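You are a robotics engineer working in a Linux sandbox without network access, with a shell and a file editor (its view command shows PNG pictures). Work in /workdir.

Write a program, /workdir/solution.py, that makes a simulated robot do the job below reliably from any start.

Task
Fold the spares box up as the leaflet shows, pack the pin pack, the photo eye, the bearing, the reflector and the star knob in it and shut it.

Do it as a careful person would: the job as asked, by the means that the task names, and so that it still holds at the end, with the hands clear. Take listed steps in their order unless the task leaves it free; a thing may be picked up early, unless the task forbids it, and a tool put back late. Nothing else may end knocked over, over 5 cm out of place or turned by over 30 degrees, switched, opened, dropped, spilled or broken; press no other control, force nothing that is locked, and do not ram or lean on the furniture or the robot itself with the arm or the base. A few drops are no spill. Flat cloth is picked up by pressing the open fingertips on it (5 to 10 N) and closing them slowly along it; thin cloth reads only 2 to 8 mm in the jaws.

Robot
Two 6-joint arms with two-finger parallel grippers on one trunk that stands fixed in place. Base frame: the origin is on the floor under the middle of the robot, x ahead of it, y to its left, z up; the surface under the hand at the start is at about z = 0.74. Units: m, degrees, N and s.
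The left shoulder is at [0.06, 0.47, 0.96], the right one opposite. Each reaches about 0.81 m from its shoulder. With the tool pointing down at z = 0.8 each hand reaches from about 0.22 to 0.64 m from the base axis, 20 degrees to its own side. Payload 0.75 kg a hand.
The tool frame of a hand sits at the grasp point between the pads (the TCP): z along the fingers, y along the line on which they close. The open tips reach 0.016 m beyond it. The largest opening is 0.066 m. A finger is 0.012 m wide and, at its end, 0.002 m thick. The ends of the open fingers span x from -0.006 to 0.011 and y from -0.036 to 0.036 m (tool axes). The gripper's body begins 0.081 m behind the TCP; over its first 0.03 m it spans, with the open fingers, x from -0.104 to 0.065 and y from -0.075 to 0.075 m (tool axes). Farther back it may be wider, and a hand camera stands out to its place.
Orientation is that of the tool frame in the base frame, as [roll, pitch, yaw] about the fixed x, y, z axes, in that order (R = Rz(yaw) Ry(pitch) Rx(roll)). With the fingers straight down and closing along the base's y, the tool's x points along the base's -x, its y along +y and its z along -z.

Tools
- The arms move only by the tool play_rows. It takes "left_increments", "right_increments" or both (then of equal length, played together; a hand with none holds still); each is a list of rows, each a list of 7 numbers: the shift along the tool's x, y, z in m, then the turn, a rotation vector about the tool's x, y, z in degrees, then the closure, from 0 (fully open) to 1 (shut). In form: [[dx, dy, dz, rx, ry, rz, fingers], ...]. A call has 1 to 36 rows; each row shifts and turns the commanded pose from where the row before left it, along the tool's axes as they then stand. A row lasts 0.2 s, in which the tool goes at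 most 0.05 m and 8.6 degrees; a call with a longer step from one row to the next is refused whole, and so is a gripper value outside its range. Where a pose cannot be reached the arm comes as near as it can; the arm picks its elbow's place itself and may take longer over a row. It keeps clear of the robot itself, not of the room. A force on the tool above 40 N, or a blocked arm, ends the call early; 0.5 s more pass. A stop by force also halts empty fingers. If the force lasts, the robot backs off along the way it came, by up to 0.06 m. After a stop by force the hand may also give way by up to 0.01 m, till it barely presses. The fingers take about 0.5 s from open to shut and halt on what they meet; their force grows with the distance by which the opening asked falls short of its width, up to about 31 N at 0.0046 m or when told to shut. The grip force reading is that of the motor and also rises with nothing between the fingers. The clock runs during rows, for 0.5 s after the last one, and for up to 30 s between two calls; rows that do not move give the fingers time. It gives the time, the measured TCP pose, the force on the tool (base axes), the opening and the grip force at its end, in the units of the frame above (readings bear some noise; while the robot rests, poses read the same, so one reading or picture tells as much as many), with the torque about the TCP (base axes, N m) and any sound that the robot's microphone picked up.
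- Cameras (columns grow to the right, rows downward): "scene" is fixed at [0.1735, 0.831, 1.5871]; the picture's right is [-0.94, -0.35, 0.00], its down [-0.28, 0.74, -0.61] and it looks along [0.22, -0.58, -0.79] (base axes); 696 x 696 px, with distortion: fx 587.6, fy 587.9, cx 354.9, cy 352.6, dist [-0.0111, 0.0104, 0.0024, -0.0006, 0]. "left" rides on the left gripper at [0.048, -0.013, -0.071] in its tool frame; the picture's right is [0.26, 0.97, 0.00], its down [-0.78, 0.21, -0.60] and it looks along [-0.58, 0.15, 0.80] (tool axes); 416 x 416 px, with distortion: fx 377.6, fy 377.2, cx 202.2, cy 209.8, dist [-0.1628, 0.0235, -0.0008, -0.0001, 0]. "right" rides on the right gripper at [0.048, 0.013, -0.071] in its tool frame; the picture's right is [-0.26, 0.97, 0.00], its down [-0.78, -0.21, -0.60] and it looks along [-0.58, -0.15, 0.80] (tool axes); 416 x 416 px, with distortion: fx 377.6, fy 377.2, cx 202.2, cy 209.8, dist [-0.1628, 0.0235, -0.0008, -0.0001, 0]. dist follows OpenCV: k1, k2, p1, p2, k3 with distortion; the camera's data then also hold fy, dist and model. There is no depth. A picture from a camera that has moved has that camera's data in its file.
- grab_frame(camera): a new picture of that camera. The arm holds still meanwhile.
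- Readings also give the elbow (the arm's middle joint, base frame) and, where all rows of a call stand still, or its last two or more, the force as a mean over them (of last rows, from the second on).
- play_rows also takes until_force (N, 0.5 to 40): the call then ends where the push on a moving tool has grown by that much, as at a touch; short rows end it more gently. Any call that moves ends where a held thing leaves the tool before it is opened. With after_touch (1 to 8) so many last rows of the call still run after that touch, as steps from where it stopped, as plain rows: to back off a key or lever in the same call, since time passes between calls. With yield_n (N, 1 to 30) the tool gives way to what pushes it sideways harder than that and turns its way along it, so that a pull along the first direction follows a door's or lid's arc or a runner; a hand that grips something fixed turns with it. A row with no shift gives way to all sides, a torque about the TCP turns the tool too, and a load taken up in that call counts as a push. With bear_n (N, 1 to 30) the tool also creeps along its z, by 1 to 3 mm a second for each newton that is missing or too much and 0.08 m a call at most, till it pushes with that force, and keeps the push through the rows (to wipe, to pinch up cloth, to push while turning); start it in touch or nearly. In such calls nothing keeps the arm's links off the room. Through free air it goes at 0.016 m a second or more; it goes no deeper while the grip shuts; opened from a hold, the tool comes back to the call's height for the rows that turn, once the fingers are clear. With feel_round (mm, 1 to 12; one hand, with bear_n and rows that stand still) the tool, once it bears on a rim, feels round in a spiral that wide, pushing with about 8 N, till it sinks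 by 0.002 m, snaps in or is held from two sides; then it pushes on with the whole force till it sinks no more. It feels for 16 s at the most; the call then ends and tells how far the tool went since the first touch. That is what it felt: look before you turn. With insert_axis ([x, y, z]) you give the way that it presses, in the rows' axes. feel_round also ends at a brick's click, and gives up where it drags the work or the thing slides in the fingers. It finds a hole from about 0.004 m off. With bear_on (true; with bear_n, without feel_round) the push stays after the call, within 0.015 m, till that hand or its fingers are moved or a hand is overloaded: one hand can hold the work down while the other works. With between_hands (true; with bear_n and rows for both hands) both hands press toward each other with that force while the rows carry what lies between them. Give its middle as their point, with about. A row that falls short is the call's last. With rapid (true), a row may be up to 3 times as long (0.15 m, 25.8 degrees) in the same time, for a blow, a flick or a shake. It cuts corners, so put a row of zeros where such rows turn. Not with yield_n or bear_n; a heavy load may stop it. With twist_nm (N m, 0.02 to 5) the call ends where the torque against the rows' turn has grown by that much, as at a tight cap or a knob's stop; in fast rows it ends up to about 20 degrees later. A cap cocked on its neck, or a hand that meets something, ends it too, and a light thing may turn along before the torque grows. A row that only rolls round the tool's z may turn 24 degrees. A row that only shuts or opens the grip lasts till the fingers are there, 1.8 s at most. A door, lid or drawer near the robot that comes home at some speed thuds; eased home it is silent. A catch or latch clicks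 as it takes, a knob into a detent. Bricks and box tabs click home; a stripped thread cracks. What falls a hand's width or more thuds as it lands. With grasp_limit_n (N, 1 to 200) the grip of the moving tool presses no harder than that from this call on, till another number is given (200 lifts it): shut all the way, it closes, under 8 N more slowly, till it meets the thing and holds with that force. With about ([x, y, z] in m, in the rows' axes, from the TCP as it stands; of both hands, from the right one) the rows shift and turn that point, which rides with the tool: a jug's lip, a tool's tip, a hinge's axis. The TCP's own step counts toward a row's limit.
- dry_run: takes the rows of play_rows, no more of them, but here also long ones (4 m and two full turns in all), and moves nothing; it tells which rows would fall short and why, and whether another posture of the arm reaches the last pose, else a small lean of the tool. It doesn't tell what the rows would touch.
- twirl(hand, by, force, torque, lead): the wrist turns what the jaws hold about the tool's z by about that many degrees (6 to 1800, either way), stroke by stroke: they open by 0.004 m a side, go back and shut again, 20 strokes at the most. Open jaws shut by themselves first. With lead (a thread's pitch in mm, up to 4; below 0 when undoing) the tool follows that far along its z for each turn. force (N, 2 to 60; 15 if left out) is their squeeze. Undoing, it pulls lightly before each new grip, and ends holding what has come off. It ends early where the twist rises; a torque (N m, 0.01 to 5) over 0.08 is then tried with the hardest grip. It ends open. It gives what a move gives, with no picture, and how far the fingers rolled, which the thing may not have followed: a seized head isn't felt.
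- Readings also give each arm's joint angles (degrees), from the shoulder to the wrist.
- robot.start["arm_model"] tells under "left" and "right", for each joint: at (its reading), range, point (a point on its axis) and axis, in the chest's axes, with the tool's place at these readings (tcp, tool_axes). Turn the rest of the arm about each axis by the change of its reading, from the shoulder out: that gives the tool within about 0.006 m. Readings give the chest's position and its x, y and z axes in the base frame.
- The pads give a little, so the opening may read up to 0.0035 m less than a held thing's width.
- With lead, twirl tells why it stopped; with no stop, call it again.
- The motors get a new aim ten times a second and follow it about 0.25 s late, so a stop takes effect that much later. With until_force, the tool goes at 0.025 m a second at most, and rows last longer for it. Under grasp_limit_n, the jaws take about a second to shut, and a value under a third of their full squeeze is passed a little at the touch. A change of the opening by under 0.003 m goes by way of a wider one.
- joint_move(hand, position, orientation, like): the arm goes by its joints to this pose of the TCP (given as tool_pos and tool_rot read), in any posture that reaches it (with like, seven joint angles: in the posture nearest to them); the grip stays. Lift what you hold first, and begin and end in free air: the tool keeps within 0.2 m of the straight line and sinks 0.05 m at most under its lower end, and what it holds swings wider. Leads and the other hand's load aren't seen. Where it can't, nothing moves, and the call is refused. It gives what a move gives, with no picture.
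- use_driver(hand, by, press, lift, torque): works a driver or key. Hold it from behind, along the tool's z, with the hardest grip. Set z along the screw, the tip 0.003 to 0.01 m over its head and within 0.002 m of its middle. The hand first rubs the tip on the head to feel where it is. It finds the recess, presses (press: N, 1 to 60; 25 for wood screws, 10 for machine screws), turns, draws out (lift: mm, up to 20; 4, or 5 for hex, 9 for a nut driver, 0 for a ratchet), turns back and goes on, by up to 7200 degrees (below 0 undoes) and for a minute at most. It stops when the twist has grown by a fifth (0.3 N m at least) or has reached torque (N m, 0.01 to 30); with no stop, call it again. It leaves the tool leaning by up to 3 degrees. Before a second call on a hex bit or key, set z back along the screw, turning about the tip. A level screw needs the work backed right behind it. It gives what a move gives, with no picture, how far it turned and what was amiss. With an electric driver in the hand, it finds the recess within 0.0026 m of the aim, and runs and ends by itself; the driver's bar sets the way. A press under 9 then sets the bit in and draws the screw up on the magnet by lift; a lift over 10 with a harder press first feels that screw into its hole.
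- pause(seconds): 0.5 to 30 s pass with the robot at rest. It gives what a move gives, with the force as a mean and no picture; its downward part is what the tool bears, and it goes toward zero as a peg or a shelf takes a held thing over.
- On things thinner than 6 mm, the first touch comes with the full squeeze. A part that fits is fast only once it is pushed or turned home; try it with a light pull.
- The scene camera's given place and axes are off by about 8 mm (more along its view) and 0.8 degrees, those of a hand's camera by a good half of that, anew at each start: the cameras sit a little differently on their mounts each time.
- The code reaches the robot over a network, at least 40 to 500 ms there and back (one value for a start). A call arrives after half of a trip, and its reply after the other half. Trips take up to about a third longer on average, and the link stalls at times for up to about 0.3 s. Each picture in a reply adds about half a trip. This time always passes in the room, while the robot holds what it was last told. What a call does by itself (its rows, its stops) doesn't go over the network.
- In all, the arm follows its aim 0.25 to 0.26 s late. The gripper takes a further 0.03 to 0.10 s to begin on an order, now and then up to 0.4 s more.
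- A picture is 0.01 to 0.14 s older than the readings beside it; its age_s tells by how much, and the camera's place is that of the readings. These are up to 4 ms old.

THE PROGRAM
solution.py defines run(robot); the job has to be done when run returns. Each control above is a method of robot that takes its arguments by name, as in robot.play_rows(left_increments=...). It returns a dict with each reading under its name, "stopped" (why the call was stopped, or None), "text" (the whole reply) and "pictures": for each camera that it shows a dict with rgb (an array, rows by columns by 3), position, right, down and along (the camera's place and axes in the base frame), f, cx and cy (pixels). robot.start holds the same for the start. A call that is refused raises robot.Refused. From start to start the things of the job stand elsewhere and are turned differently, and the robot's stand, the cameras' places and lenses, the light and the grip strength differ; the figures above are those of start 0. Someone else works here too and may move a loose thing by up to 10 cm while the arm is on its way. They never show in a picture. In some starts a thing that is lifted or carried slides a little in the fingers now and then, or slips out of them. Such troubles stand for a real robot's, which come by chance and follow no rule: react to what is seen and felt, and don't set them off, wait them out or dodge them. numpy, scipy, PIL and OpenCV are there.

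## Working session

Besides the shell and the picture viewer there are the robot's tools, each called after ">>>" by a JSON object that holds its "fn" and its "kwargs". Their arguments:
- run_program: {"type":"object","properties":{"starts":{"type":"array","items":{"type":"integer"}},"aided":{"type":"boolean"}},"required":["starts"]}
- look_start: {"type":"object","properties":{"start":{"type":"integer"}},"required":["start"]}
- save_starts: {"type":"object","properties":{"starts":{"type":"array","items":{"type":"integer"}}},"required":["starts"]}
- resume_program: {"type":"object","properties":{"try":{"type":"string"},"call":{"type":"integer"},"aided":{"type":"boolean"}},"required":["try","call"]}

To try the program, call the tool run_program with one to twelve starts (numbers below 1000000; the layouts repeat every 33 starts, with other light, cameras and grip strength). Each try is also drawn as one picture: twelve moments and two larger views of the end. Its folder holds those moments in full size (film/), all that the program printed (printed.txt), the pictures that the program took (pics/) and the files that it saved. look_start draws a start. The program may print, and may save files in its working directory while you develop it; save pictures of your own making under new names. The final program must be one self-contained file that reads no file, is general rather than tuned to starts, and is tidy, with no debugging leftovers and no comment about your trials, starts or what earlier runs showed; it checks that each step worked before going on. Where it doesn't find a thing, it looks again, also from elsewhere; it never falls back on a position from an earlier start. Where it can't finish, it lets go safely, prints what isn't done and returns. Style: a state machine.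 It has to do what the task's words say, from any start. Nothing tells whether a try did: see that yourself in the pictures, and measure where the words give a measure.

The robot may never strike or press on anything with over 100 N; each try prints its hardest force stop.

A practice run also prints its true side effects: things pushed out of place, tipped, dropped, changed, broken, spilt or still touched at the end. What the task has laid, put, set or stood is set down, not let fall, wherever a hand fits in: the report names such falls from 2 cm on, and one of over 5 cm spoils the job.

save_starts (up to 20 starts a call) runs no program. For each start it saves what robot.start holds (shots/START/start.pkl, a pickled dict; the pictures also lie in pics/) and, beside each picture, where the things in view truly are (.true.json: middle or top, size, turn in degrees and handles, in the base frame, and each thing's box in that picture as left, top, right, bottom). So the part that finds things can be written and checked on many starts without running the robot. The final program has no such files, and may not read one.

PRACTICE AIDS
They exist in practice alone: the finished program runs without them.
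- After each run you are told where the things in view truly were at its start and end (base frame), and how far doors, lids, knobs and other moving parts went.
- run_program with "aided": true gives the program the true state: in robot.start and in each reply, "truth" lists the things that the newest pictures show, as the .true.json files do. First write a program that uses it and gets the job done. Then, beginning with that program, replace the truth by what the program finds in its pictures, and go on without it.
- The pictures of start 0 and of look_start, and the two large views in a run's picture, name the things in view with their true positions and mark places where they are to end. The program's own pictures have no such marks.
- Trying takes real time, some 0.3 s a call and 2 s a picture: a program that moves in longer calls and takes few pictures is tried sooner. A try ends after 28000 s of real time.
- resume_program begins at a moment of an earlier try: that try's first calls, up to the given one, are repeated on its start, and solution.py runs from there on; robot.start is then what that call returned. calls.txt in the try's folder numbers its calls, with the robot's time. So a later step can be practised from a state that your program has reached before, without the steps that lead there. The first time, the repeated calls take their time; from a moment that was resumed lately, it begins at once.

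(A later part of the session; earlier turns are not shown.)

```bash
cd /workdir && diff -r lib lib_086 && ./mk final && cmp solution.py runs/086_start112/solution.py && echo same && wc solution.py && ls lib && cat dev/e_roll10.py
```

```text
same
  2422  15645 124679 solution.py
a_geo.py
b_box.py
c_see.py
d_est.py
e_arm.py
f_fold.py
g_find.py
h_parts.py
i_bench.py
j_handle.py
k_folder.py
l_job.py
x_dev.py

def peek(g,tag,cams=('scene',)):
    for c in cams: g.picture(c)
    a=g.arm['right']; p,R=a.pose; b=g.box; y=R[:,1]*np.sign(R[:,1]@b.R[:,1]); tip=b.local(p+y*a.opening/2); f=np.array(g.readings['right_contact_force'])@b.R; s=g.robot
    say(f"#{s.n} {tag} tip {tip[1]:.0f},{tip[2]:.0f} gap {a.opening:.0f} F {f[1]:.0f},{f[2]:.0f} |",*[f"{s.fold[k]:.0f}{'' if s.seen.get(k,-9)>s.n-2 else '?'}" for k in ('front','top','inner')],loud=True)
def wake(g):
    g.readings=g.robot.pause(seconds=0.5)
    for a in g.arm.values(): a.gap=a.order=min(a.opening,WIDEST); a.settle()
def roll2(self,slow=True):
    arm = self.arm['right']
    arc = ((104, 5, 42), (42, 16, 42), (38, 40, 42), (38, 65, 40), (38, 86, 35))
    def scoop():
        return [profile(self.box, (-79 - r * cos(a), CARD / 2 + r * sin(a)), lean, 0) for r, a, lean in arc]
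    self.travel('right', scoop()[0][0] + 60 * Z, scoop()[0][1], WIDEST)
    self.look('right', shift=2)
    self.move(right=[to(gap=0), to(), to(scoop()[0][0] + 10 * Z), scoop()[0]], stride=10, free=True, grip=200)
    self.doubt(tuple(ROLLED_IN), tuple(ROLLED_IN.values()),
               (50, 50, 47), (51, 31, 69), (50, 20, 40), (50, 0, 48), (42, 5, 20), (22, 4, 15), (3, 2, 12))
    self.move(right=scoop()[1:], stride=8, turn=4, grip=200)
    peek(self,'scooped')
    for y,z,lean,gap,push in [(-83,51,40,0,(0,0)),(-84,51,40,26,(0,0)),(-84,45,20,26,(0,-5)),(-84,39,5,26,(0,-7)),(-84,31,0,24,(0,-5)),(-83,25,0,17,(0,-3)),(-82,22,0,12,(0,0)),(-82,22,0,19,(0,0)),(-82,7,0,19,(0,0))]:
        self.move(right=[profile(self.box,(y,z),lean,gap,-1,push)], stride=4, turn=4); peek(self,(y,z,lean,gap))
def main(g):
    wake(g); g.hold('left', 5, 43, 21); g.roll(); g.press_home(); say('clicks',g.clicks,loud=True); peek(g,'first')
    roll2(g); g.press_home(); say('clicks',g.clicks,loud=True); peek(g,'done')
```

```bash
cd /workdir && cat lib/k_folder.py
```

```text
# ---------------------------------------------------------------- the folds

PIN_FORCE = 20.0
EAR_START, EAR_PEAK = -10, 164
ROLLED_IN = {'front': 89, 'top': 80, 'inner': 99}


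def profile(box, tip, lean, gap, finger=1, push=None, pitch=0):
    """A waypoint in the box's middle plane: the rear (1) or front (-1) fingertip at (y, z), the tips leaning to the rear."""
    middle = np.array(tip) - finger * gap / 2 * vec(cos(lean), sin(lean))
    return to(box.at(0, *middle), box.R @ tool(0, lean, 90) @ rot(pitch * Y), gap, None if push is None else box.R @ vec(0, *push))


def on_outside(name, distance, off=0, **fold):
    """(y, z) in the box's axes of a point on the outer face of the lid or its flap, at a distance from their crease."""
    return Box(np.zeros(3), np.eye(3), fold).on(name, 0, PANELS[name][1][1] + distance, -CARD / 2 - off)[1:]


class Folder(Handler):
    """The strokes that fold the box."""

    def __init__(self, robot):
        super().__init__(robot)
        self.lifted, self.strokes, self.flattened = set(), Counter(), Counter()

    # ---- flaps that lie on the table

    def plan_crease(self, hand, name, box):
        """The best way to work a crease on a box standing so, with its margin."""
        cloud, plans = self.obstacles(box=False), []
        for along, pitch in product((0, -30, 30) if 'side' in name else (0,), (0,) if name == 'inner' else (0, 10, -10, 20, -20)):
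            crease = Crease(box, hand, name, along, pitch, name in self.lifted)
            inside = crease.stance(42)
            poses = [crease.inner(-inside, z, -2, WIDEST) for z in (3, 75)] + [crease.inner(-35, 3, roll, 50) for roll in (14, 28, 42)]
            support = self.table.margin(crease.point(WIDEST - inside, 0)) - 3
            plans.append((min(support, self.ease(hand, poses, cloud)) - abs(pitch) / 20 - abs(along) / 60, crease))
        return max(plans, key=lambda plan: plan[0])

    def work(self, crease, peak=135):
        """Works a crease once more, and looks how far it then stays folded."""
        hand, arm = crease.hand, self.arm[crease.hand]
        p, R = crease.inner(-crease.stance(42), 75, 0, WIDEST)[:2]
        if np.linalg.norm(arm.p - p) > 40 or np.linalg.norm(rotvec(arm.R.T @ R)) > 20:
            self.rest(OTHER[hand])
            self.travel(hand, p, R, WIDEST)
            self.look(hand, shift=4)
            crease.follow(self.box)
        flatten = peak >= 135 and crease.fold > (58 if 'side' in crease.name else 48)
        inside, roll = crease.stance(crease.length + 4 if flatten else 42), 0 if flatten else -1 if crease.fold else -1.7
        self.move(**{hand: [crease.inner(-inside, crease.length * sin(min(crease.fold, 90)) + 12, roll, WIDEST)]}, free=True)
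        self.look(hand)
        crease.follow(self.box)
        self.move(**{hand: [crease.inner(-inside, 6, roll, WIDEST)]})
        self.move(**{hand: [crease.inner(-inside, CARD, roll, WIDEST), to(push=-PIN_FORCE * Z)]}, stride=4)
        pinned, fold = self.inner_finger(crease), crease.fold
        try:
            if flatten:
                self.flatten(crease, inside)
            else:
                self.doubt(crease.name, *((10, 0) if not fold else (42, 28, 56, fold, 70) if fold < 31 else
                                          (0.53 * peak, 0.42 * peak, 0.64 * peak, fold)))
                self.stroke(crease, inside, self.ground_outer_finger(crease, inside, roll), peak)
        except Stopped:
            pass
        self.belief.expect_box(self.box.p + 0.7 * (self.inner_finger(crease) - pinned) * heading(crease.heading))
        self.unpin(crease)
        self.look(hand, 'scene', shift=9)
        if fold and self.box.fold[crease.name] < 20:
            self.lifted.discard(crease.name)

    def inner_finger(self, crease):
        arm = self.arm[crease.hand]
        p, R = arm.pose
        return (p - crease.origin) @ heading(crease.heading) - arm.opening / 2 * abs(R[:, 1] @ heading(crease.heading))

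    def ground_outer_finger(self, crease, inside, roll):
        """Rolls the pinned hand till its torque tells that the outer fingertip just clears the table."""
        def tipping():
            return self.arm[crease.hand].torque @ heading(crease.heading + 90)
        while not crease.fold and tipping() > 0.1 and roll > -6:
            roll -= 0.7
            self.move(**{crease.hand: [crease.inner(-inside, CARD, roll, WIDEST)]})
        while tipping() < 0.12 and roll < 2:
            roll += 0.4
            self.move(**{crease.hand: [crease.inner(-inside, CARD, roll, WIDEST)]})
        return roll

    def stroke(self, crease, inside, roll, peak):
        """The outer finger takes the flap by its edge and lifts it as the hand rolls about the inner finger.

        A flat flap that keeps slipping off is squeezed harder and lifted call by call, as each call renews the squeeze.
        """
        hand, fold = crease.hand, crease.fold
        self.strokes[crease.name] += 1
        fresh = not fold
        firm = fresh and self.strokes[crease.name] > 2
        end = roll + (42 if crease.name == 'inner' else 27) * crease.length / 63 if fresh else 42
        rolls = np.linspace(roll, end, 11 if firm else 6 if fresh and crease.name != 'inner' else 9)[1:]
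        width, grip = crease.contact(inside, fold, roll)[0], 25 if firm else 12.5 if fresh else 11
        if fold < 31:
            gap = crease.contact(inside, crease.rolling(inside, fold, roll, rolls)[-1], end)[0] - 10
            self.move(**{hand: [crease.inner(-inside, CARD, roll, width, gap), to(), to()]}, grip=grip)
            inside += np.clip(self.arm[hand].opening + 1.5 - width, -3, 3)
            pulls = np.minimum(6, rolls + 3) if firm else np.minimum(3, (rolls + 3) / 4)
            path = [crease.inner(-inside, CARD, r, crease.contact(inside, f, r)[0] - 1.5, gap, crease.force(pull, PIN_FORCE))
                    for f, r, pull in zip(crease.rolling(inside, fold, roll, rolls), rolls, pulls)]
        else:
            widths = [crease.contact(inside, np.interp(r, [roll, end], [fold + 10, peak]), r)[0] for r in rolls]
            path = [crease.inner(-inside, CARD, roll, width - 2, width - 6), to(), to()]
            path += [crease.inner(-inside, CARD, r, w, w - 2, crease.force(3, PIN_FORCE)) for w, r in zip(widths, rolls)]
        for leg in [[way] for way in path] if firm else [path]:
            self.move(**{hand: leg}, turn=4.6 if fresh else 2.7, grip=grip)
        if fresh:
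            self.wait(3)
            if self.arm[hand].squeeze > 2:
                self.lifted.add(crease.name)

    def flatten(self, crease, inside):
        """Bends a flap that already stands right over towards its parent, and keeps it so for a moment.

        A side cannot go as far as a wing, as its ears then meet the walls and splay, both alike.
        """
        def way(fold, roll, push):
            return crease.inner(-inside, CARD, roll, min(WIDEST, crease.contact(inside, fold, roll)[0]), None, push)
        start, side = min(crease.fold, 95), 'side' in crease.name
        self.doubt(crease.name, *((87, 97, 76) if side else (98, 85, 110)), crease.fold)
        if side:
            self.doubt(('front ear' + crease.name[-1], 'back ear' + crease.name[-1]), (-14, -14), (-32, -32), (0, 0))
        path = [way(f, np.interp(f, [start, 115, 150, 172], [0, 40, 40, 15]),
                    crease.force(np.interp(f, [start, 100, 135, 160], [0, 4, 4, 0]), PIN_FORCE))
                for f in np.linspace(start, 161 if side else 172, 15)]
        self.move(**{crease.hand: path}, turn=3, grip=25)
        self.wait(8 if side else 4)
        self.flattened[crease.name] += 1
        self.move(**{crease.hand: [way(f, r, -PIN_FORCE * Z) for f, r in ((140, 28), (110, 20), (85, 5))]})

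    def unpin(self, crease):
        """Rolls the hand upright about the inner finger as the jaws open, and lifts it."""
        arm = self.arm[crease.hand]
        u, width = self.inner_finger(crease), arm.opening
        roll = np.degrees(np.arcsin(arm.R[:, 2] @ heading(crease.heading)))
        push = -min(0.45 * PIN_FORCE, np.linalg.norm(arm.push)) * Z
        self.move(**{crease.hand: [crease.inner(u, CARD, roll, width, arm.gap, push)]})
        arm.gap = width
        path = [crease.inner(u, CARD, roll * (1 - t), width + (WIDEST - width) * t)
                for t in np.linspace(0, 1, max(3, int((WIDEST - width) / 6)))[1:]]
        self.move(**{crease.hand: path + [to(), to(push=0), crease.inner(u, 75, 0, WIDEST)]}, turn=5, free=True)

    # ---- ears and walls

    def ear_grip(self, name, pitches, fold, side=None, above=0):
        """The pose that pinches a front ear. While it turns, its side is tilted out, which lifts its tip over the grooves."""
        sign, wall = 1 if name.endswith('+') else -1, 'side' + name[-1]
        p = self.box.but({wall: side or 83, name: fold}).on(name, sign * (106.5 + above), -112)
        axes = self.box.but({wall: side or 89, name: max(fold, EAR_START)}).frames()[name][0] @ np.c_[-sign * Y, Z, -sign * X]
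        return p, axes @ rot(np.interp(fold, [70, 165], pitches) * Y)

    def plan_ear(self, name):
        """The hand's pitch at the start and the end of a front ear's turn, with the margin that this leaves."""
        cloud = self.obstacles('right', box=False)

        def margin(pitches):
            poses = [self.ear_grip(name, pitches, fold) for fold in np.linspace(EAR_START, EAR_PEAK, 12)]
            poses += [self.ear_grip(name, pitches, fold, 89, above)
                      for fold, above in ((EAR_START, 45), (self.box.fold[name], 0), (100, 45))]
            return self.ease('right', poses, cloud, 10)
        return max((margin(pitches) - np.abs(pitches).sum() / 20, pitches)
                   for pitches in ((0, 0), (0, 10), (10, 10), (-10, -10), (-10, 10)))

    def turn_ear(self, name, pitches, seconds):
        """Pinches a front ear, turns it right over about its crease, keeps it so for some seconds and leads it back."""
        def lying(fold, above):
            return self.ear_grip(name, pitches, fold, self.box.fold['side' + name[-1]], above)
        self.travel('right', *lying(max(self.box.fold[name], EAR_START), 45), WIDEST)
        self.doubt(name, *(self.box.fold[name] + vec(0, -18, -36, 18)))
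        self.look('right', shift=2)
        start = max(self.box.fold[name], EAR_START)
        self.doubt(name, self.box.fold[name], -36, -18, 0)
        self.move(right=[to(*lying(self.box.fold[name], 32), 44), to(*lying(self.box.fold[name], 0))], stride=10, free=True)
        self.move(right=[to(*lying(start, 0), 0), to(), to()], grip=200)
        if not 0.7 < self.arm['right'].opening < 6:
            raise Trouble('the ear is not in the fingers')
        self.doubt(name, 82, 65, 97, 45, start)
        self.move(right=[to(*self.ear_grip(name, pitches, fold)) for fold in np.linspace(start, EAR_PEAK, 23)], turn=8)
        self.wait(seconds)
        self.move(right=[to(*self.ear_grip(name, pitches, fold)) for fold in np.linspace(EAR_PEAK, 100, 9)]
                  + [to(gap=30), to(), to(), to(*self.ear_grip(name, pitches, 100, 89, 45))], turn=8, stride=12, free=True)
        self.look_at_front()

    def look_at_front(self, **options):
        self.travel('right', *self.aimed('right', self.box.at(0, -85, 30), 225, self.box.yaw + 55, 55), WIDEST)
        self.look('right', 'scene', **options)

    def ear_sweep(self, name, fold, outer=95, off=0):
        """The waypoint with one finger on a back ear's outer face, or so far off it, and the other outside its side.

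        Close to the robot's body the gripper leans away from it.
        """
        x, y = 89.5 - 37 * sin(fold) + (10 + off) * cos(fold), 76 + 37 * cos(fold) + (10 + off) * sin(fold)
        outer = max(outer, x)
        p = self.box.at((1 if name.endswith('+') else -1) * (x + outer) / 2, y, 24)
        return to(p, rot(np.clip((BODY_FRONT + 90 - p[0]) / 1.7, 0, 14) * Y) @ self.box.R @ tool(-90, 25, -90), outer - x)

    def sweep(self, name):
        """Sweeps a back ear round with one finger while the other backs up the side, and then squeezes it against the side."""
        sign = 1 if name.endswith('+') else -1
        p, R = self.ear_sweep(name, min(self.box.fold[name], 85))[:2]
        self.travel('left', p + 55 * Z, R, WIDEST)
        self.doubt(name, *(self.box.fold[name] + vec(0, -18, 18)))
        self.look('left', shift=2)
        start = min(self.box.fold[name], 85)
        p, R, gap, _ = self.ear_sweep(name, start, off=7 if start > 20 else 13)
        self.move(left=[to(p + 45 * Z, R, gap), to(), to(), to(p)], stride=10, free=True, grip=200)
        if self.arm['left'].pose[0][2] > p[2] + 6:
            self.doubt(name, start, start - 20, start + 20)
            raise Trouble('the fingers came down on the ear')
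        self.doubt(name, 98, 82, 112, 60, start)
        path = [self.ear_sweep(name, fold, np.interp(fold, [110, 150], [95, 91])) for fold in np.linspace(start, 150, 16)]
        self.move(left=path + [to(self.box.at(sign * 85.5, 41, 24), gap=0), to(), to()], stride=8)
        self.wait(4)
        self.move(left=[to(gap=22), to(), to()])
        overlook = self.aimed('left', self.box.at(sign * 50, 85, 25), 190, self.box.yaw - 90, 55)
        self.move(left=[to(self.arm['left'].p + 48 * Z), to(*overlook, WIDEST)], stride=15, free=True)
        self.look('left', 'scene')

    def roll(self):
        """The right hand scoops the front wall up and rolls the inner wall over and in; it ends astride both."""
        arm = self.arm['right']
        from_flat = ((104, 1, 36), (90, 1, 36), (85, 7, 36), (80, 14, 38), (77, 25, 40),
                     (77, 37, 40), (77, 50, 37), (77, 63, 32), (77, 76, 26), (77, 88, 20))
        from_half_way = ((104, 5, 42), (42, 16, 42), (38, 40, 42), (38, 65, 40), (38, 86, 35), (58, 86, 22))
        arc = from_flat if self.box.fold['front'] < 22 else from_half_way

        def scoop():
            return [profile(self.box, (-79 - r * cos(a), CARD / 2 + r * sin(a)), lean, 0) for r, a, lean in arc]

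        def astride(y, z, lean, outer, push=(0, 0)):
            return profile(self.box, (y, z), lean, (y - outer) / cos(lean), push=push)
        self.travel('right', scoop()[0][0] + 60 * Z, scoop()[0][1], WIDEST)
        self.look('right', shift=2)
        self.move(right=[to(gap=0), to(), to(scoop()[0][0] + 10 * Z), scoop()[0]], stride=10, free=True, grip=200)
        self.doubt(tuple(ROLLED_IN), tuple(ROLLED_IN.values()),
                   (50, 50, 47), (51, 31, 69), (50, 20, 40), (42, 5, 20), (22, 4, 15), (3, 2, 12))
        self.move(right=scoop()[1:], stride=8, turn=4, grip=200)
        if self.arm['left'].pose[0][2] > CARD + 6:
            raise Trouble('the box tips up instead of the front wall')
        for stage in ([(-90, 60, 20, -90), (-78, 58, 20, -78, (5, 0)), (-67, 55, 20, -94, (6, -7)), (-64, 48, 15, -94, (2, -12))],
                      [(-61, 42, 10, -88, (0, -11))], [(-54, 34, 5, -88, (0, -7)), (-47, 25, 0, -87, (0, -5))],
                      [(-47, 14, 0, -85, (0, -2)), (-50, 7, 0, -83)]):
            self.move(right=[astride(*way) for way in stage], stride=4, turn=4)
            if stage[-1][1] == 42 and arm.pose[0][2] + arm.opening / 2 * sin(10) > 46:
                raise Trouble('the inner wall does not go down')
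        self.move(right=[astride(-57, 6, 0, -82), astride(-62, 7, 0, -81)], stride=4)

    def straddle_front(self):
        """Sets the right hand's fingers astride the front wall that stands rolled in."""
        self.travel('right', self.box.at(0, -72, 85), self.box.R @ tool(0), WIDEST)
        self.look('right', shift=2)
        self.doubt(tuple(ROLLED_IN), tuple(ROLLED_IN.values()), (50, 50, 47))
        self.move(right=[to(self.box.at(0, -72, 60), gap=40), to(self.box.at(0, -72, 7))], stride=8)

    def press_home(self):
        """Pinches the front and inner walls together at their foot, lifts them till the tabs pass the base, and presses these in."""
        self.move(right=[to(gap=0), to(), to()], grip=200)
        for force in (6, 12, 18):
            self.move(right=[to(self.box.at(0, -74, 8), push=force * Z), to(), to()])
            if self.arm['right'].opening < 10:
                break
        for force in (12, 22, 28, 33):
            if self.clicks < 2:
                self.move(right=[to(push=-force * Z), to(), to()])
        self.move(right=[to(push=0), to(gap=40), to(), to(), to(self.box.at(0, -74, 85), gap=WIDEST)], stride=15, free=True)
        if self.clicks >= 2:
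            self.lock_front()
        self.look_at_front()

    def lock_front(self):
        """With its tabs home, the front wall holds itself, the sides and the front ears at known angles."""
        self.unsure, self.worked = {}, {}
        self.belief.locked = {**ROLLED_IN, **dict.fromkeys(('side-', 'side+', 'front ear-', 'front ear+'), 90)}
        self.belief.loosen_folds(0)

    def lift_lid(self):
        """The left hand pinches the flap and lifts the lid by it, so that a finger can get under the lid afterwards."""
        def way(angle, out=22):
            least = {'back': 0.65 * angle, 'lid': 0.35 * angle, 'flap': 42}
            fold = {name: max(self.box.fold[name], least[name]) for name in least}
            return to(self.box.but(fold).on('flap', 0, 272.5 + out), self.box.R @ tool(0, 90 - sum(fold.values()), -90))
        peak = 55 if self.box.fold['back'] < 2 else 66
        self.travel('left', *way(0, 72)[:2], 44)
        self.look('left')
        self.move(left=[to(*way(0, 60)[:2], 34), way(0)], stride=10, free=True)
        self.move(left=[to(gap=0), to(), to()], grip=200)
        if not 0.7 < self.arm['left'].opening < 6:
            raise Trouble('the flap is not in the fingers')
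        path = [way(a) for a in (*np.linspace(0, peak, 10), 44, 33, 22)] + [to(gap=34), to(), to(), way(22, 75), to(gap=WIDEST)]
        self.doubt(('back', 'lid'), (13, 0), (25, 0), (0, 0), (37, 2), (10, 12), (0, 15))
        self.move(left=path, stride=15, free=True)
        self.look('left', 'scene')

    def push_up(self):
        """The left hand slides under the lid and pushes the back wall upright for a moment."""
        box, start = self.box, max(20, self.box.fold['back'] + self.box.fold['lid'] - 10)
        path = [profile(box, on_outside('lid', np.interp(t, [30, 90], [120, 50]), np.interp(t, [20, 65], [22, 0]),
                                        back=0.85 * t, lid=0.15 * t), -50, 0) for t in np.linspace(start, 107, 12)]
        self.travel('left', box.at(0, 315, 50), path[0][1], 0)
        self.move(left=[to(box.at(0, 305, 10)), to(box.at(0, 255, 12))], stride=12, free=True)
        self.doubt(('back', 'lid'), (44, 3), (56, 3), (30, 3), (15, 2), (40, 18), (25, 25))
        self.move(left=path, stride=15)
        self.wait(5)
        self.move(left=path[:1:-1] + [to(path[2][0] + box.R @ vec(0, 110, 10))], free=True)
        self.rest('left')
        self.look('scene', 'right')

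    def lean_lid(self):
        """With the right hand as a stop before the box, the left one leans the lid over and stays astride its crease.

        A lid that is bent already would jam its wings on the back ears, so then the left hand only stands the back wall up.
        """
        def by_lid(t):
            back = min(0.85 * t, 90)
            tip = on_outside('lid', np.interp(t, [40, 95], [120, 57]), np.interp(t, [20, 65], [22, 0]), back=back, lid=t - back)
            return profile(self.box, tip, -np.interp(t, [105, 140], [50, 42]), np.interp(t, [80, 110], [0, 64]), -1,
                           np.interp(t, [60, 105], [0, 6]) * vec(-sin(t), cos(t)))

        def by_wall(t):
            return profile(self.box, on_outside('back', 38, back=t), -50, 0, -1, np.interp(t, [60, 90], [0, 6]) * vec(-sin(t), cos(t)))
        self.rest('left')
        self.travel('right', self.box.at(0, -105, 90), self.box.R @ tool(0, 40, 90), WIDEST)
        self.look('right', 'scene', shift=4)
        self.move(right=[to(gap=0), to()] + [profile(self.box, (y, 36), 40, 0) for y in (-95, -82)], stride=10, free=True, grip=200)
        if self.box.fold['lid'] > 35:
            path = [by_wall(t) for t in np.linspace(min(self.box.fold['back'], 60) - 15, 90, 10)]
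        else:
            path = [by_lid(t) for t in np.linspace(35, 142, 16)]
        self.travel('left', path[0][0] + self.box.R @ vec(0, 85, 0), path[0][1], 0)
        self.doubt(('back', 'lid'), (55, 45), (55, 25), (45, 5), (75, 45), (90, 52))
        self.move(left=path, stride=15)
        if np.linalg.norm(self.insist('left', 1.5, 12, 2)) > 16:
            raise Trouble('the lid has jammed')
        self.unsure = {}
        self.belief.expect_fold('back', 90.5, 0.5)
        self.doubt('lid', 52, 42, 62)

    def tuck(self):
        """The right hand takes lid and flap between its fingers, bends the flap under and leads it in behind the front wall."""
        def astride(front, rear, push=None):
            span = np.subtract(rear, front)
            return profile(self.box, front, bearing(span), np.linalg.norm(span), -1, push, -15)

        def way(lid, flap, push=None, off=0):
            front = on_outside('flap', 27, off, back=90, lid=lid, flap=flap)
            return astride(front, on_outside('lid', np.clip(50 - front[0], 112, 136), off, back=90, lid=lid), push)

        def low(y, z, lid, push=None):
            return astride((y, z), on_outside('lid', 112, back=90, lid=lid), push)
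        over = way(56, max(self.box.fold['flap'], 40))
        self.move(right=[to(self.box.at(0, -125, 45)), to(self.box.at(0, -125, 175), over[1], 50), to(over[0] + 55 * Z)], free=True)
        self.look('right', 'scene', enough=0.35)
        flap = max(self.box.fold['flap'], 40)
        self.doubt(('back', 'lid', 'flap'), (88, 93, 86), (88, 75, 70), (90, 60, 55), (90, 55, 25),
                   (85, 60, 0), (70, 50, 55), (50, 45, 55), (45, 30, 50), (55, 53, 14), (55, 53, -14))
        self.move(right=[way(56, flap, off=10)] + [way(lid, flap, (0, -2)) for lid in (56, 62, 68)], stride=8)
        self.insist('right', 1.5, 6, 1)
        self.move(left=[to(push=-1.5 * self.box.R[:, 1]), to()])
        self.move(right=[way(68, flap + t * (112 - flap), (4 * t, -3)) for t in np.linspace(0, 1, 8)], stride=5)
        self.insist('right', 2, 9, 1)
        self.move(right=[way(73, 108), low(-64.5, 55, 77.5), low(-67, 55, 80)], stride=4)
        self.move(right=[low(-78, 56, 84, (0, -4)), to(), to()], stride=4)
        self.move(right=[low(-90, 52, 91, (0, -8)), to(), to()], stride=4)
        self.wait(10)
        self.move(right=[to(push=0), to(self.arm['right'].p + 70 * Z)], stride=10, free=True)
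        self.move(left=[to(push=0), to(self.arm['left'].p + self.box.R @ vec(0, 50, 50))], stride=10, free=True)
```

```bash
cd /workdir && cat lib/l_job.py
```

```text
# ---------------------------------------------------------------- the job, as a state machine

MOST_TROUBLES = 24
READY_TO_PACK = {**dict.fromkeys(CREASES, 90), 'back': 43, 'lid': 2, 'flap': 45}


class Job(Folder):
    """Each state looks at what is still to do, does one step of it, checks that step and names the next state."""

    # What each state is for, and how often it may come up.
    STATES = {
        'survey': ('finding the box and the parts', 6),
        'calibrate': ('matching the hands to the cameras', 6),
        'make_room': ('moving the parts out of the way', 20),
        'fold_sides': ('folding up the sides', 45),
        'clear_stand': ('making room for the folded box', 12),
        'fold_front_ears': ('folding in the front ears', 20),
        'lift_front': ('lifting the front wall', 18),
        'roll_front': ('rolling the front wall in', 9),
        'fold_back_ears': ('folding in the back ears', 12),
        'crease_lid': ('creasing the wings and the flap', 50),
        'raise_back': ('raising the back wall', 10),
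        'pack': ('packing the parts', 28),
        'shut': ('shutting the lid', 6),
    }

    def __init__(self, robot):
        super().__init__(robot)
        self.state, self.visits, self.troubles, self.shaken = 'survey', Counter(), 0, False
        self.calibrated, self.origin = set(), None

    def run(self):
        while self.state:
            self.visits[self.state] += not self.shaken
            if self.visits[self.state] > self.STATES[self.state][1] or self.troubles > MOST_TROUBLES:
                return self.give_up()
            self.step()
        print('The box is folded, packed and shut.')

    def step(self):
        """Whatever goes wrong in a step, the next one first frees the hands and takes stock."""
        try:
            if self.shaken:
                self.recover()
            else:
                before, self.state, self.stuck = self.state, getattr(self, self.state)(), 0
                if self.state != before:
                    self.worked = {}
        except Exception as trouble:
            print(f'Trouble while {self.STATES[self.state][0]}: {trouble}')
            self.troubles, self.stuck, self.shaken = self.troubles + 1, self.stuck + 1, True

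    def recover(self):
        """Frees the hands, looks for what has slipped from them, and takes stock."""
        for hand, part in [(hand, self.free_hand(hand)) for hand in ('right', 'left')]:
            if part:
                self.seek(part, hand)
        self.rest('right', 'left')
        if self.box_found:
            self.take_stock()
        self.shaken = False

    def give_up(self):
        states = list(self.STATES)
        print('Not done: ' + ', '.join(self.STATES[state][0] for state in states[states.index(self.state):]) + '.')
        for action, hand in product((self.free_hand, self.rest), ('right', 'left')):
            try:
                action(hand)
            except Exception as trouble:
                print(f'Trouble while letting go: {trouble}')

    def take_stock(self):
        """With the arms at rest: finds the box and the parts anew, and the table's edges while the blank is untouched.

        If the scene camera misses the box time and again, the hand cameras look for it.
        """
        view = self.picture('scene')
        if not (self.find_box(view) or self.stuck > 2 and any(map(self.find_box, self.overlooks()))):
            raise Trouble('the box is not to be seen')
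        if not self.visits['make_room']:
            self.table = Table(view)
        self.find_parts(view)

    # ---- where the box is worked on

    def stand(self, fold=None):
        """The box squared up before the robot, where both arms reach it and its wings lie on the table."""
        x = max(self.table.near + 134, 388)
        return Box(vec(x, 2 - 0.85 * (x - 388), 0), np.eye(3), {**self.box.fold, **(fold or {})})

    def sweep_of(self, *boxes):
        """The outline of the table that the box covers on its way through these places."""
        return hull_of(np.concatenate([np.r_[box_cloud(box), [box.at(0, -195 if box.fold['front'] < 60 else -100)]] for box in boxes]))

    def shift_one(self, parts, *boxes):
        """Moves one of the parts out of the box's way to its stand through these places, if need be from hand to hand.

        Tells whether there was a way.
        """
        way, later = self.sweep_of(self.box, *boxes, self.stand({'side-': 85, 'side+': 85})), self.stand(READY_TO_PACK)
        return any(self.shift(part, way, later, 'right', 'right') or self.shift(part, way, later, 'left', 'left')
                   or all(grip.hand == 'left' for grip in self.grips(part))
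                   and self.shift(part, self.sweep_of(self.box), self.box, 'left', 'right') for part in parts)

    def must_shift(self, parts, *boxes):
        """If the parts stay out of reach time and again, the box gives way to them first."""
        if self.stuck > 2 and max(self.box.fold['side-'], self.box.fold['side+']) > 60 and not self.grips(parts[0]):
            self.back_off(parts[0])
        if not self.shift_one(parts, *boxes):
            raise Trouble(f'there is no way to move the {parts[0].name}')

    def clear_way(self, *boxes):
        """Moves one part that lies in the box's way through these places, if any does; tells whether one did."""
        self.hunt_parts()
        way = self.sweep_of(self.box, *boxes)
        in_the_way = [part for part in self.parts if not part.packed and outside(way, part.points()).min() < 14]
        if in_the_way:
            self.must_shift(in_the_way, *boxes)
        return bool(in_the_way)

    def bring(self, goal):
        for hand in HANDS:
            self.let_go(hand)
        if self.clear_way(goal):
            return
        if max(self.box.fold['side-'], self.box.fold['side+']) > 60:
            self.carry(goal)
        else:
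            self.drag(goal.p)

    def in_place(self, nearer=34):
        """Tells whether the box is at its stand, or at most so much nearer; if not, takes a step to bring it there."""
        x, y, _ = self.box.p - self.stand().p
        if -nearer < x < 20 and abs(y) < 25 and abs(self.box.yaw) < 6:
            return True
        self.bring(self.stand())
        return False

    # ---- the states

    def survey(self):
        self.rest(*HANDS)
        self.take_stock()
        return 'calibrate'

    def calibrate(self):
        """Each hand camera sees the blank from three postures, which tells how far that arm's readings are off."""
        hand = next(hand for hand in HANDS if hand not in self.calibrated)
        self.rest(OTHER[hand])
        target = min((self.box.at(0, y) for y in (-70, 200)), key=lambda p: p[1] if hand == 'right' else 0)
        options, used = self.viewpoints(hand, target, (230, 300, 380, 460, 540)), []
        for _ in range(min(5, len(options))):
            choice = max(options, key=lambda o: -o[0] / 4 + (min(np.linalg.norm(o[2] - wrist) for wrist in used) if used
                                                            else -abs(o[2][0]) - abs(o[2][2])))
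            options = [option for option in options if option is not choice]
            self.travel(hand, *choice[1], WIDEST)
            if self.sight_box(hand):
                used.append(choice[2])
            if len(used) == 3:
                break
        else:
            raise Trouble(f'the {hand} camera does not see the box well')
        self.calibrated.add(hand)
        if len(self.calibrated) < len(HANDS):
            return 'calibrate'
        self.rest(hand)
        self.take_stock()
        return 'make_room'

    def make_room(self):
        """Working the sides draws the blank to and fro, so it needs some room."""
        shifted = [Box(self.box.at(x, 0), self.box.R) for x in (-30, 20)]
        return 'make_room' if self.clear_way(*shifted) else 'fold_sides'

    def fold_sides(self):
        """The nearer side comes first, as working the farther one draws the blank towards the table's edge."""
        least = 85 if self.visits['fold_sides'] < 24 else 80
        sides = [name for name in ('side-', 'side+') if self.box.fold[name] < least]
        sides.sort(key=lambda name: self.box.on(name, *PANELS[name][1])[0])
        if not sides:
            return 'clear_stand'
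        for name in sorted(sides, key=lambda name: name not in self.lifted and self.box.fold[name] < 30):
            margin, crease = self.plan_crease('left', name, self.box)
            if margin > (0 if crease.fold else 2):
                self.work(crease)
                return 'fold_sides'
        turning = max(self.box.fold['side-'], self.box.fold['side+']) > 60
        places = [Box(vec(max(self.table.near + 150, 388), y, 0), np.eye(3) if turning else self.box.R, self.box.fold)
                  for y in sorted(range(20, 381, 60), key=lambda y: abs(y - self.box.p[1]))]
        self.bring(max(places, key=lambda box: min(8, max(self.plan_crease('left', name, box)[0] for name in sides))))
        return 'fold_sides'

    def clear_stand(self):
        """Parts that the folded box would hem in are moved while the hands can still get at them."""
        self.hunt_parts()
        later = self.stand(READY_TO_PACK)
        hemmed = [part for part in self.parts if all(grip.merit < 3 for grip in self.grips(part, later))]
        if self.visits['clear_stand'] < 9 and self.stuck < 2 and self.shift_one(hemmed):
            return 'clear_stand'
        return 'fold_front_ears'

    def fold_front_ears(self):
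        """They are left short of square, so that they spring against the front wall and stay clear of the inner wall."""
        ears = [name for name in ('front ear-', 'front ear+') if self.box.fold[name] < 72]
        if not ears:
            self.let_go('left')
            return 'lift_front'
        if self.in_place():
            self.hold('left', 70, 35, 20)
            margin, pitches = self.plan_ear(ears[0])
            if margin > 0:
                self.turn_ear(ears[0], pitches, 1.5 if self.box.fold[ears[0]] < 55 else 5)
            else:
                self.bring(self.stand())
        return 'fold_front_ears'

    def lift_front(self):
        """The inner wall is lifted a little, so that a finger can get under it."""
        if 'inner' in self.lifted or sum(self.box.fold[name] for name in ROLLED_IN) > 9:
            return 'roll_front'
        if self.in_place():
            self.work(self.plan_crease('right', 'inner', self.box)[1])
        return 'lift_front'

    def roll_front(self):
        """The wall is locked once both tabs have clicked, or once it has stood several pressings."""
        standing = self.box.fold['front'] > 75
        if standing and (self.clicks >= 2 or self.visits['roll_front'] > 5):
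            self.lock_front()
            self.let_go('left')
            return 'fold_back_ears'
        if self.in_place():
            self.hold('left', 5, 43, 21)
            if standing:
                self.straddle_front()
            else:
                self.roll()
            self.press_home()
        return 'roll_front'

    def fold_back_ears(self):
        ears = [name for name in ('back ear-', 'back ear+') if self.box.fold[name] < 88]
        if not ears:
            self.let_go('right')
            return 'crease_lid'
        if self.in_place(9):
            self.hold('right', -8, 30, 18)
            self.sweep(ears[0])
        return 'fold_back_ears'

    def crease_lid(self):
        """The wings are bent well past square to clear the sides; the flap stays springy, as its spring holds the lid shut.

        An upright wing's angle is hard to see, so the more often it has been flattened, the less it needs to show.
        """
        names = [name for name, least in (('wing-', 92.5), ('wing+', 92.5), ('flap', 43))
                 if self.box.fold[name] < least - 2.5 * min(self.flattened[name], 6)]
        if not names:
            return 'raise_back'
        margin, crease = self.plan_crease('left', names[0], self.box)
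        if margin > 0:
            self.work(crease, 95 if names[0] == 'flap' else 135)
        else:
            self.bring(self.stand())
        return 'crease_lid'

    def raise_back(self):
        fold = self.box.fold
        if fold['back'] > 32:
            self.let_go('right')
            return 'pack'
        if self.in_place():
            self.hold('right', -8, 30, 18)
            if fold['back'] + 0.77 * fold['lid'] < 8 - min(self.stuck, 3):
                self.lift_lid()
            else:
                self.push_up()
        return 'raise_back'

    def askew(self, part):
        """Tells whether a packed part lies where the wings, the flap, the back ears or the parts still to come need room."""
        x, y, _ = self.box.local(part.points()).T
        crowding = any(np.abs(part.packed[0][:2] - part.berth) > (8, 14)) and not all(other.packed for other in self.parts)
        return crowding or np.abs(x).max() > 73 or y.min() < -64 or y.max() > 68

    def pack(self):
        """Parts that have dropped into the box or lie askew in it are set right first, as long as that goes well."""
        self.hunt_parts()
        loose = [part for part in self.parts if not part.packed]
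        amiss = [part for part in self.parts if part.packed and self.visits['pack'] < 16
                 and (self.stuck < 4 if part.dropped else self.stuck < 2 and self.askew(part))]
        if (amiss or loose) and not self.in_place():
            return 'pack'
        for part in amiss + loose:
            if plan := self.packing_plan(part):
                self.stow(part, *plan)
                return 'pack'
        if loose:
            self.must_shift(loose)
        return 'pack' if loose else 'shut'

    def shut(self):
        """The lid is shut if it lies level some time after the hands have left it."""
        if self.box.fold['lid'] + self.box.fold['back'] < 175:
            if not self.in_place():
                return 'shut'
            self.lean_lid()
            self.tuck()
        self.rest('left')
        self.wait(8)
        self.look_at_front(shift=6, enough=0.4)
        if self.box.fold['lid'] + self.box.fold['back'] < 175:
            return 'shut'
        self.rest(*HANDS)
        return None


def run(robot):
    Job(robot).run()
```

```bash
cd /workdir && cat lib/x_dev.py | head -80; cat mk; cat runs/086_start115/printed.txt | head -80
```

```text
import pickle, sys, time, traceback
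ASSIST=False
LIMIT={'roll_front':3,'crease_lid':20,'fold_back_ears':6,'raise_back':6,'pack':14}; SKIP=set()
np.set_printoptions(precision=1,suppress=True,linewidth=200)
TN={'left side':'side-','right side':'side+','left front ear':'front ear-','right front ear':'front ear+','left back ear':'back ear-','right back ear':'back ear+','front wall':'front','wall top':'top','inner wall':'inner','back wall':'back','lid':'lid','left lid wing':'wing-','right lid wing':'wing+','lid flap':'flap'}
PARTN=('pin pack','photo eye','bearing','reflector','star knob')
KINDS=('Belief','Arm','Table','Part','Job')
def freeze(o,memo):
    if type(o).__name__ in KINDS:
        if id(o) not in memo:
            memo[id(o)]=d={'__kind':type(o).__name__}
            d.update({k:freeze(v,memo) for k,v in o.__dict__.items() if k not in('robot','readings')})
        return memo[id(o)]
    if type(o) is dict: return {k:freeze(v,memo) for k,v in o.items()}
    if type(o) in(list,tuple): return type(o)(freeze(v,memo) for v in o)
    return o
def thaw(o,memo):
    if type(o) is dict and '__kind' in o:
        if id(o) not in memo:
            C=globals()[o['__kind']]; memo[id(o)]=x=C.__new__(C)
            x.__dict__.update({k:thaw(v,memo) for k,v in o.items() if k!='__kind'})
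        return memo[id(o)]
    if type(o) is dict: return {k:thaw(v,memo) for k,v in o.items()}
    if type(o) in(list,tuple): return type(o)(thaw(v,memo) for v in o)
    return o
def to_metres(p):
    return [float(v) for v in (p + TABLE_HEIGHT * Z) / 1000]
def slim(r): return {k:v for k,v in r.items() if k not in('pictures','truth','arm_model')}
LOG=open('log.txt','w')
def say(*a,loud=False):
    print(*a,file=LOG,flush=True)
    if loud: _print(*a)
_print=print
class Spy:
    def __init__(s,robot): s.r=robot; s.start=robot.start; s.Refused=robot.Refused; s.log=[]; s.parts={}; s.last=robot.start; s.fold=dict.fromkeys(CREASES,0.0); s.box=None; s.n=0; s.note(robot.start); s.job=None; s.seen={}; s.calls=[]
    def note(s,r):
        for t in r.get('truth',[]):
            if t['name'] in PARTN: s.parts[t['name']]=t
            if t['name']=='spares box': s.box=t
            elif t['name'][11:] in TN: s.fold[TN[t['name'][11:]]]=t['now']; getattr(s,'seen',{})[TN[t['name'][11:]]]=s.n
    def __getattr__(s,name):
        if name=='seen': raise AttributeError
        def call(**kw):
            r=getattr(s.r,name)(**kw); s.n+=1
            if name=='grab_frame':
                s.note(r); c=kw['camera']; pic=dict(r['pictures'][c]); pic['png']=cv2.imencode('.png',pic.pop('rgb'))[1].tobytes()
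                s.log.append(dict(tag=s.job.state,cam=c,pic=pic,n=s.n,last=slim(s.last),truth={t['name']:t for t in r.get('truth',[])},fold=dict(s.fold),belief=freeze(s.job.belief.copy(),{}),unsure=dict(s.job.unsure),worked=dict(s.job.worked)))
            else:
                s.last=r; fr=sys._getframe(1); names=[]
                while fr and len(names)<4: names.append(fr.f_code.co_name); fr=fr.f_back
                s.calls.append(dict(n=s.n,who=names,kw=kw,r=slim(r),cmd={h:(a.p,a.R,a.gap,a.push) for h,a in s.job.arm.items()},off={h:s.job.belief.offsets(h) for h in HANDS},box=(s.job.box.p,s.job.box.R)))
                for l in r['text'].split('\n'):
                    if l and not l.startswith(('time:','left_','right_','chest','stops so')) and 'joints allow' not in l: say(f'   MSG#{s.n}',l[:130])
            return r
        return call
def truth_line(g):
    s=g.robot; b=g.box
    if not s.box: return ''
    d=from_metres(s.box['centre'])-b.p
    return f"err{d[:2]} {wrap(s.box['yaw']-b.yaw):.1f} "+' '.join(f'{k}={b.fold[k]:.0f}({a:.0f})' for k,a in s.fold.items() if abs(a-b.fold[k])>3.5 and s.seen.get(k,-9)>s.n-3)
def spy_on(C,name,after=None,before=None):
    f=getattr(C,name)
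    def g(self,*a,**k):
        if before: before(self,*a,**k)
        r=f(self,*a,**k)
        if after: after(self,r,*a,**k)
        return r
    setattr(C,name,g)
def believed(g,belief,views):
    say(f"  #{g.robot.n} look {'+'.join(v.camera[0] for v in views)} {belief.matched.sum()}/{belief.missed.sum()} {truth_line(g)}",' '.join(f'->{k}={belief.box.fold[k]:.0f}' for k in g._u))
def assist(g):
    s=g.robot
    for k,a in s.fold.items():
        if s.seen.get(k,-9)>s.n-2 and abs(a-g.box.fold[k])>15:
            say(f'  WRONG {k} {g.box.fold[k]:.0f}->{a:.0f}')
            if ASSIST: g.belief.expect_fold(k,a,2)
spy_on(Bench,'believe',after=lambda g,r,b,v:(believed(g,b,v),assist(g)),before=lambda g,b,v:setattr(g,'_u',[k for o in g.unsure.values() for k in o[0]]))
def fitted(g,r,*a,**k):
#!/bin/bash
# mk [-s STOPSTATE] [-r NNN_startS/ck_N] [-e dev/eX.py] | mk final
cd /workdir
if [ "$1" = final ]; then cat lib/[a-w]_*.py > solution.py; python -c "import ast;ast.parse(open('solution.py').read())"; exit; fi
S=None; R=; E=/dev/null
while getopts "s:r:e:" o; do case $o in s) S="'$OPTARG'";; r) R=$OPTARG;; e) E=$OPTARG;; esac; done
cat lib/[a-w]_*.py lib/x_dev.py $E > solution.py; echo "STOP=$S" >> solution.py
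if [ -n "$R" ]; then echo "RESUME='$(for r in ${R//,/ }; do base64 -w0 runs/$r.pkl; echo -n ' '; done)'" >> solution.py; else echo "RESUME=None" >> solution.py; fi
python -c "import ast;ast.parse(open('solution.py').read())"
Trouble while rolling the front wall in: the inner wall does not go down
Trouble while rolling the front wall in: the inner wall does not go down
Trouble while rolling the front wall in: the inner wall does not go down
Trouble while rolling the front wall in: stopped in row 2 (right hand): the force on the tool passed its limit at 40 N (the readings are from after the stop); the commanded pose is now the measured one
Trouble while rolling the front wall in: the inner wall does not go down
Trouble while rolling the front wall in: the inner wall does not go down
Not done: rolling the front wall in, folding in the back ears, creasing the wings and the flap, raising the back wall, packing the parts, shutting the lid.
```

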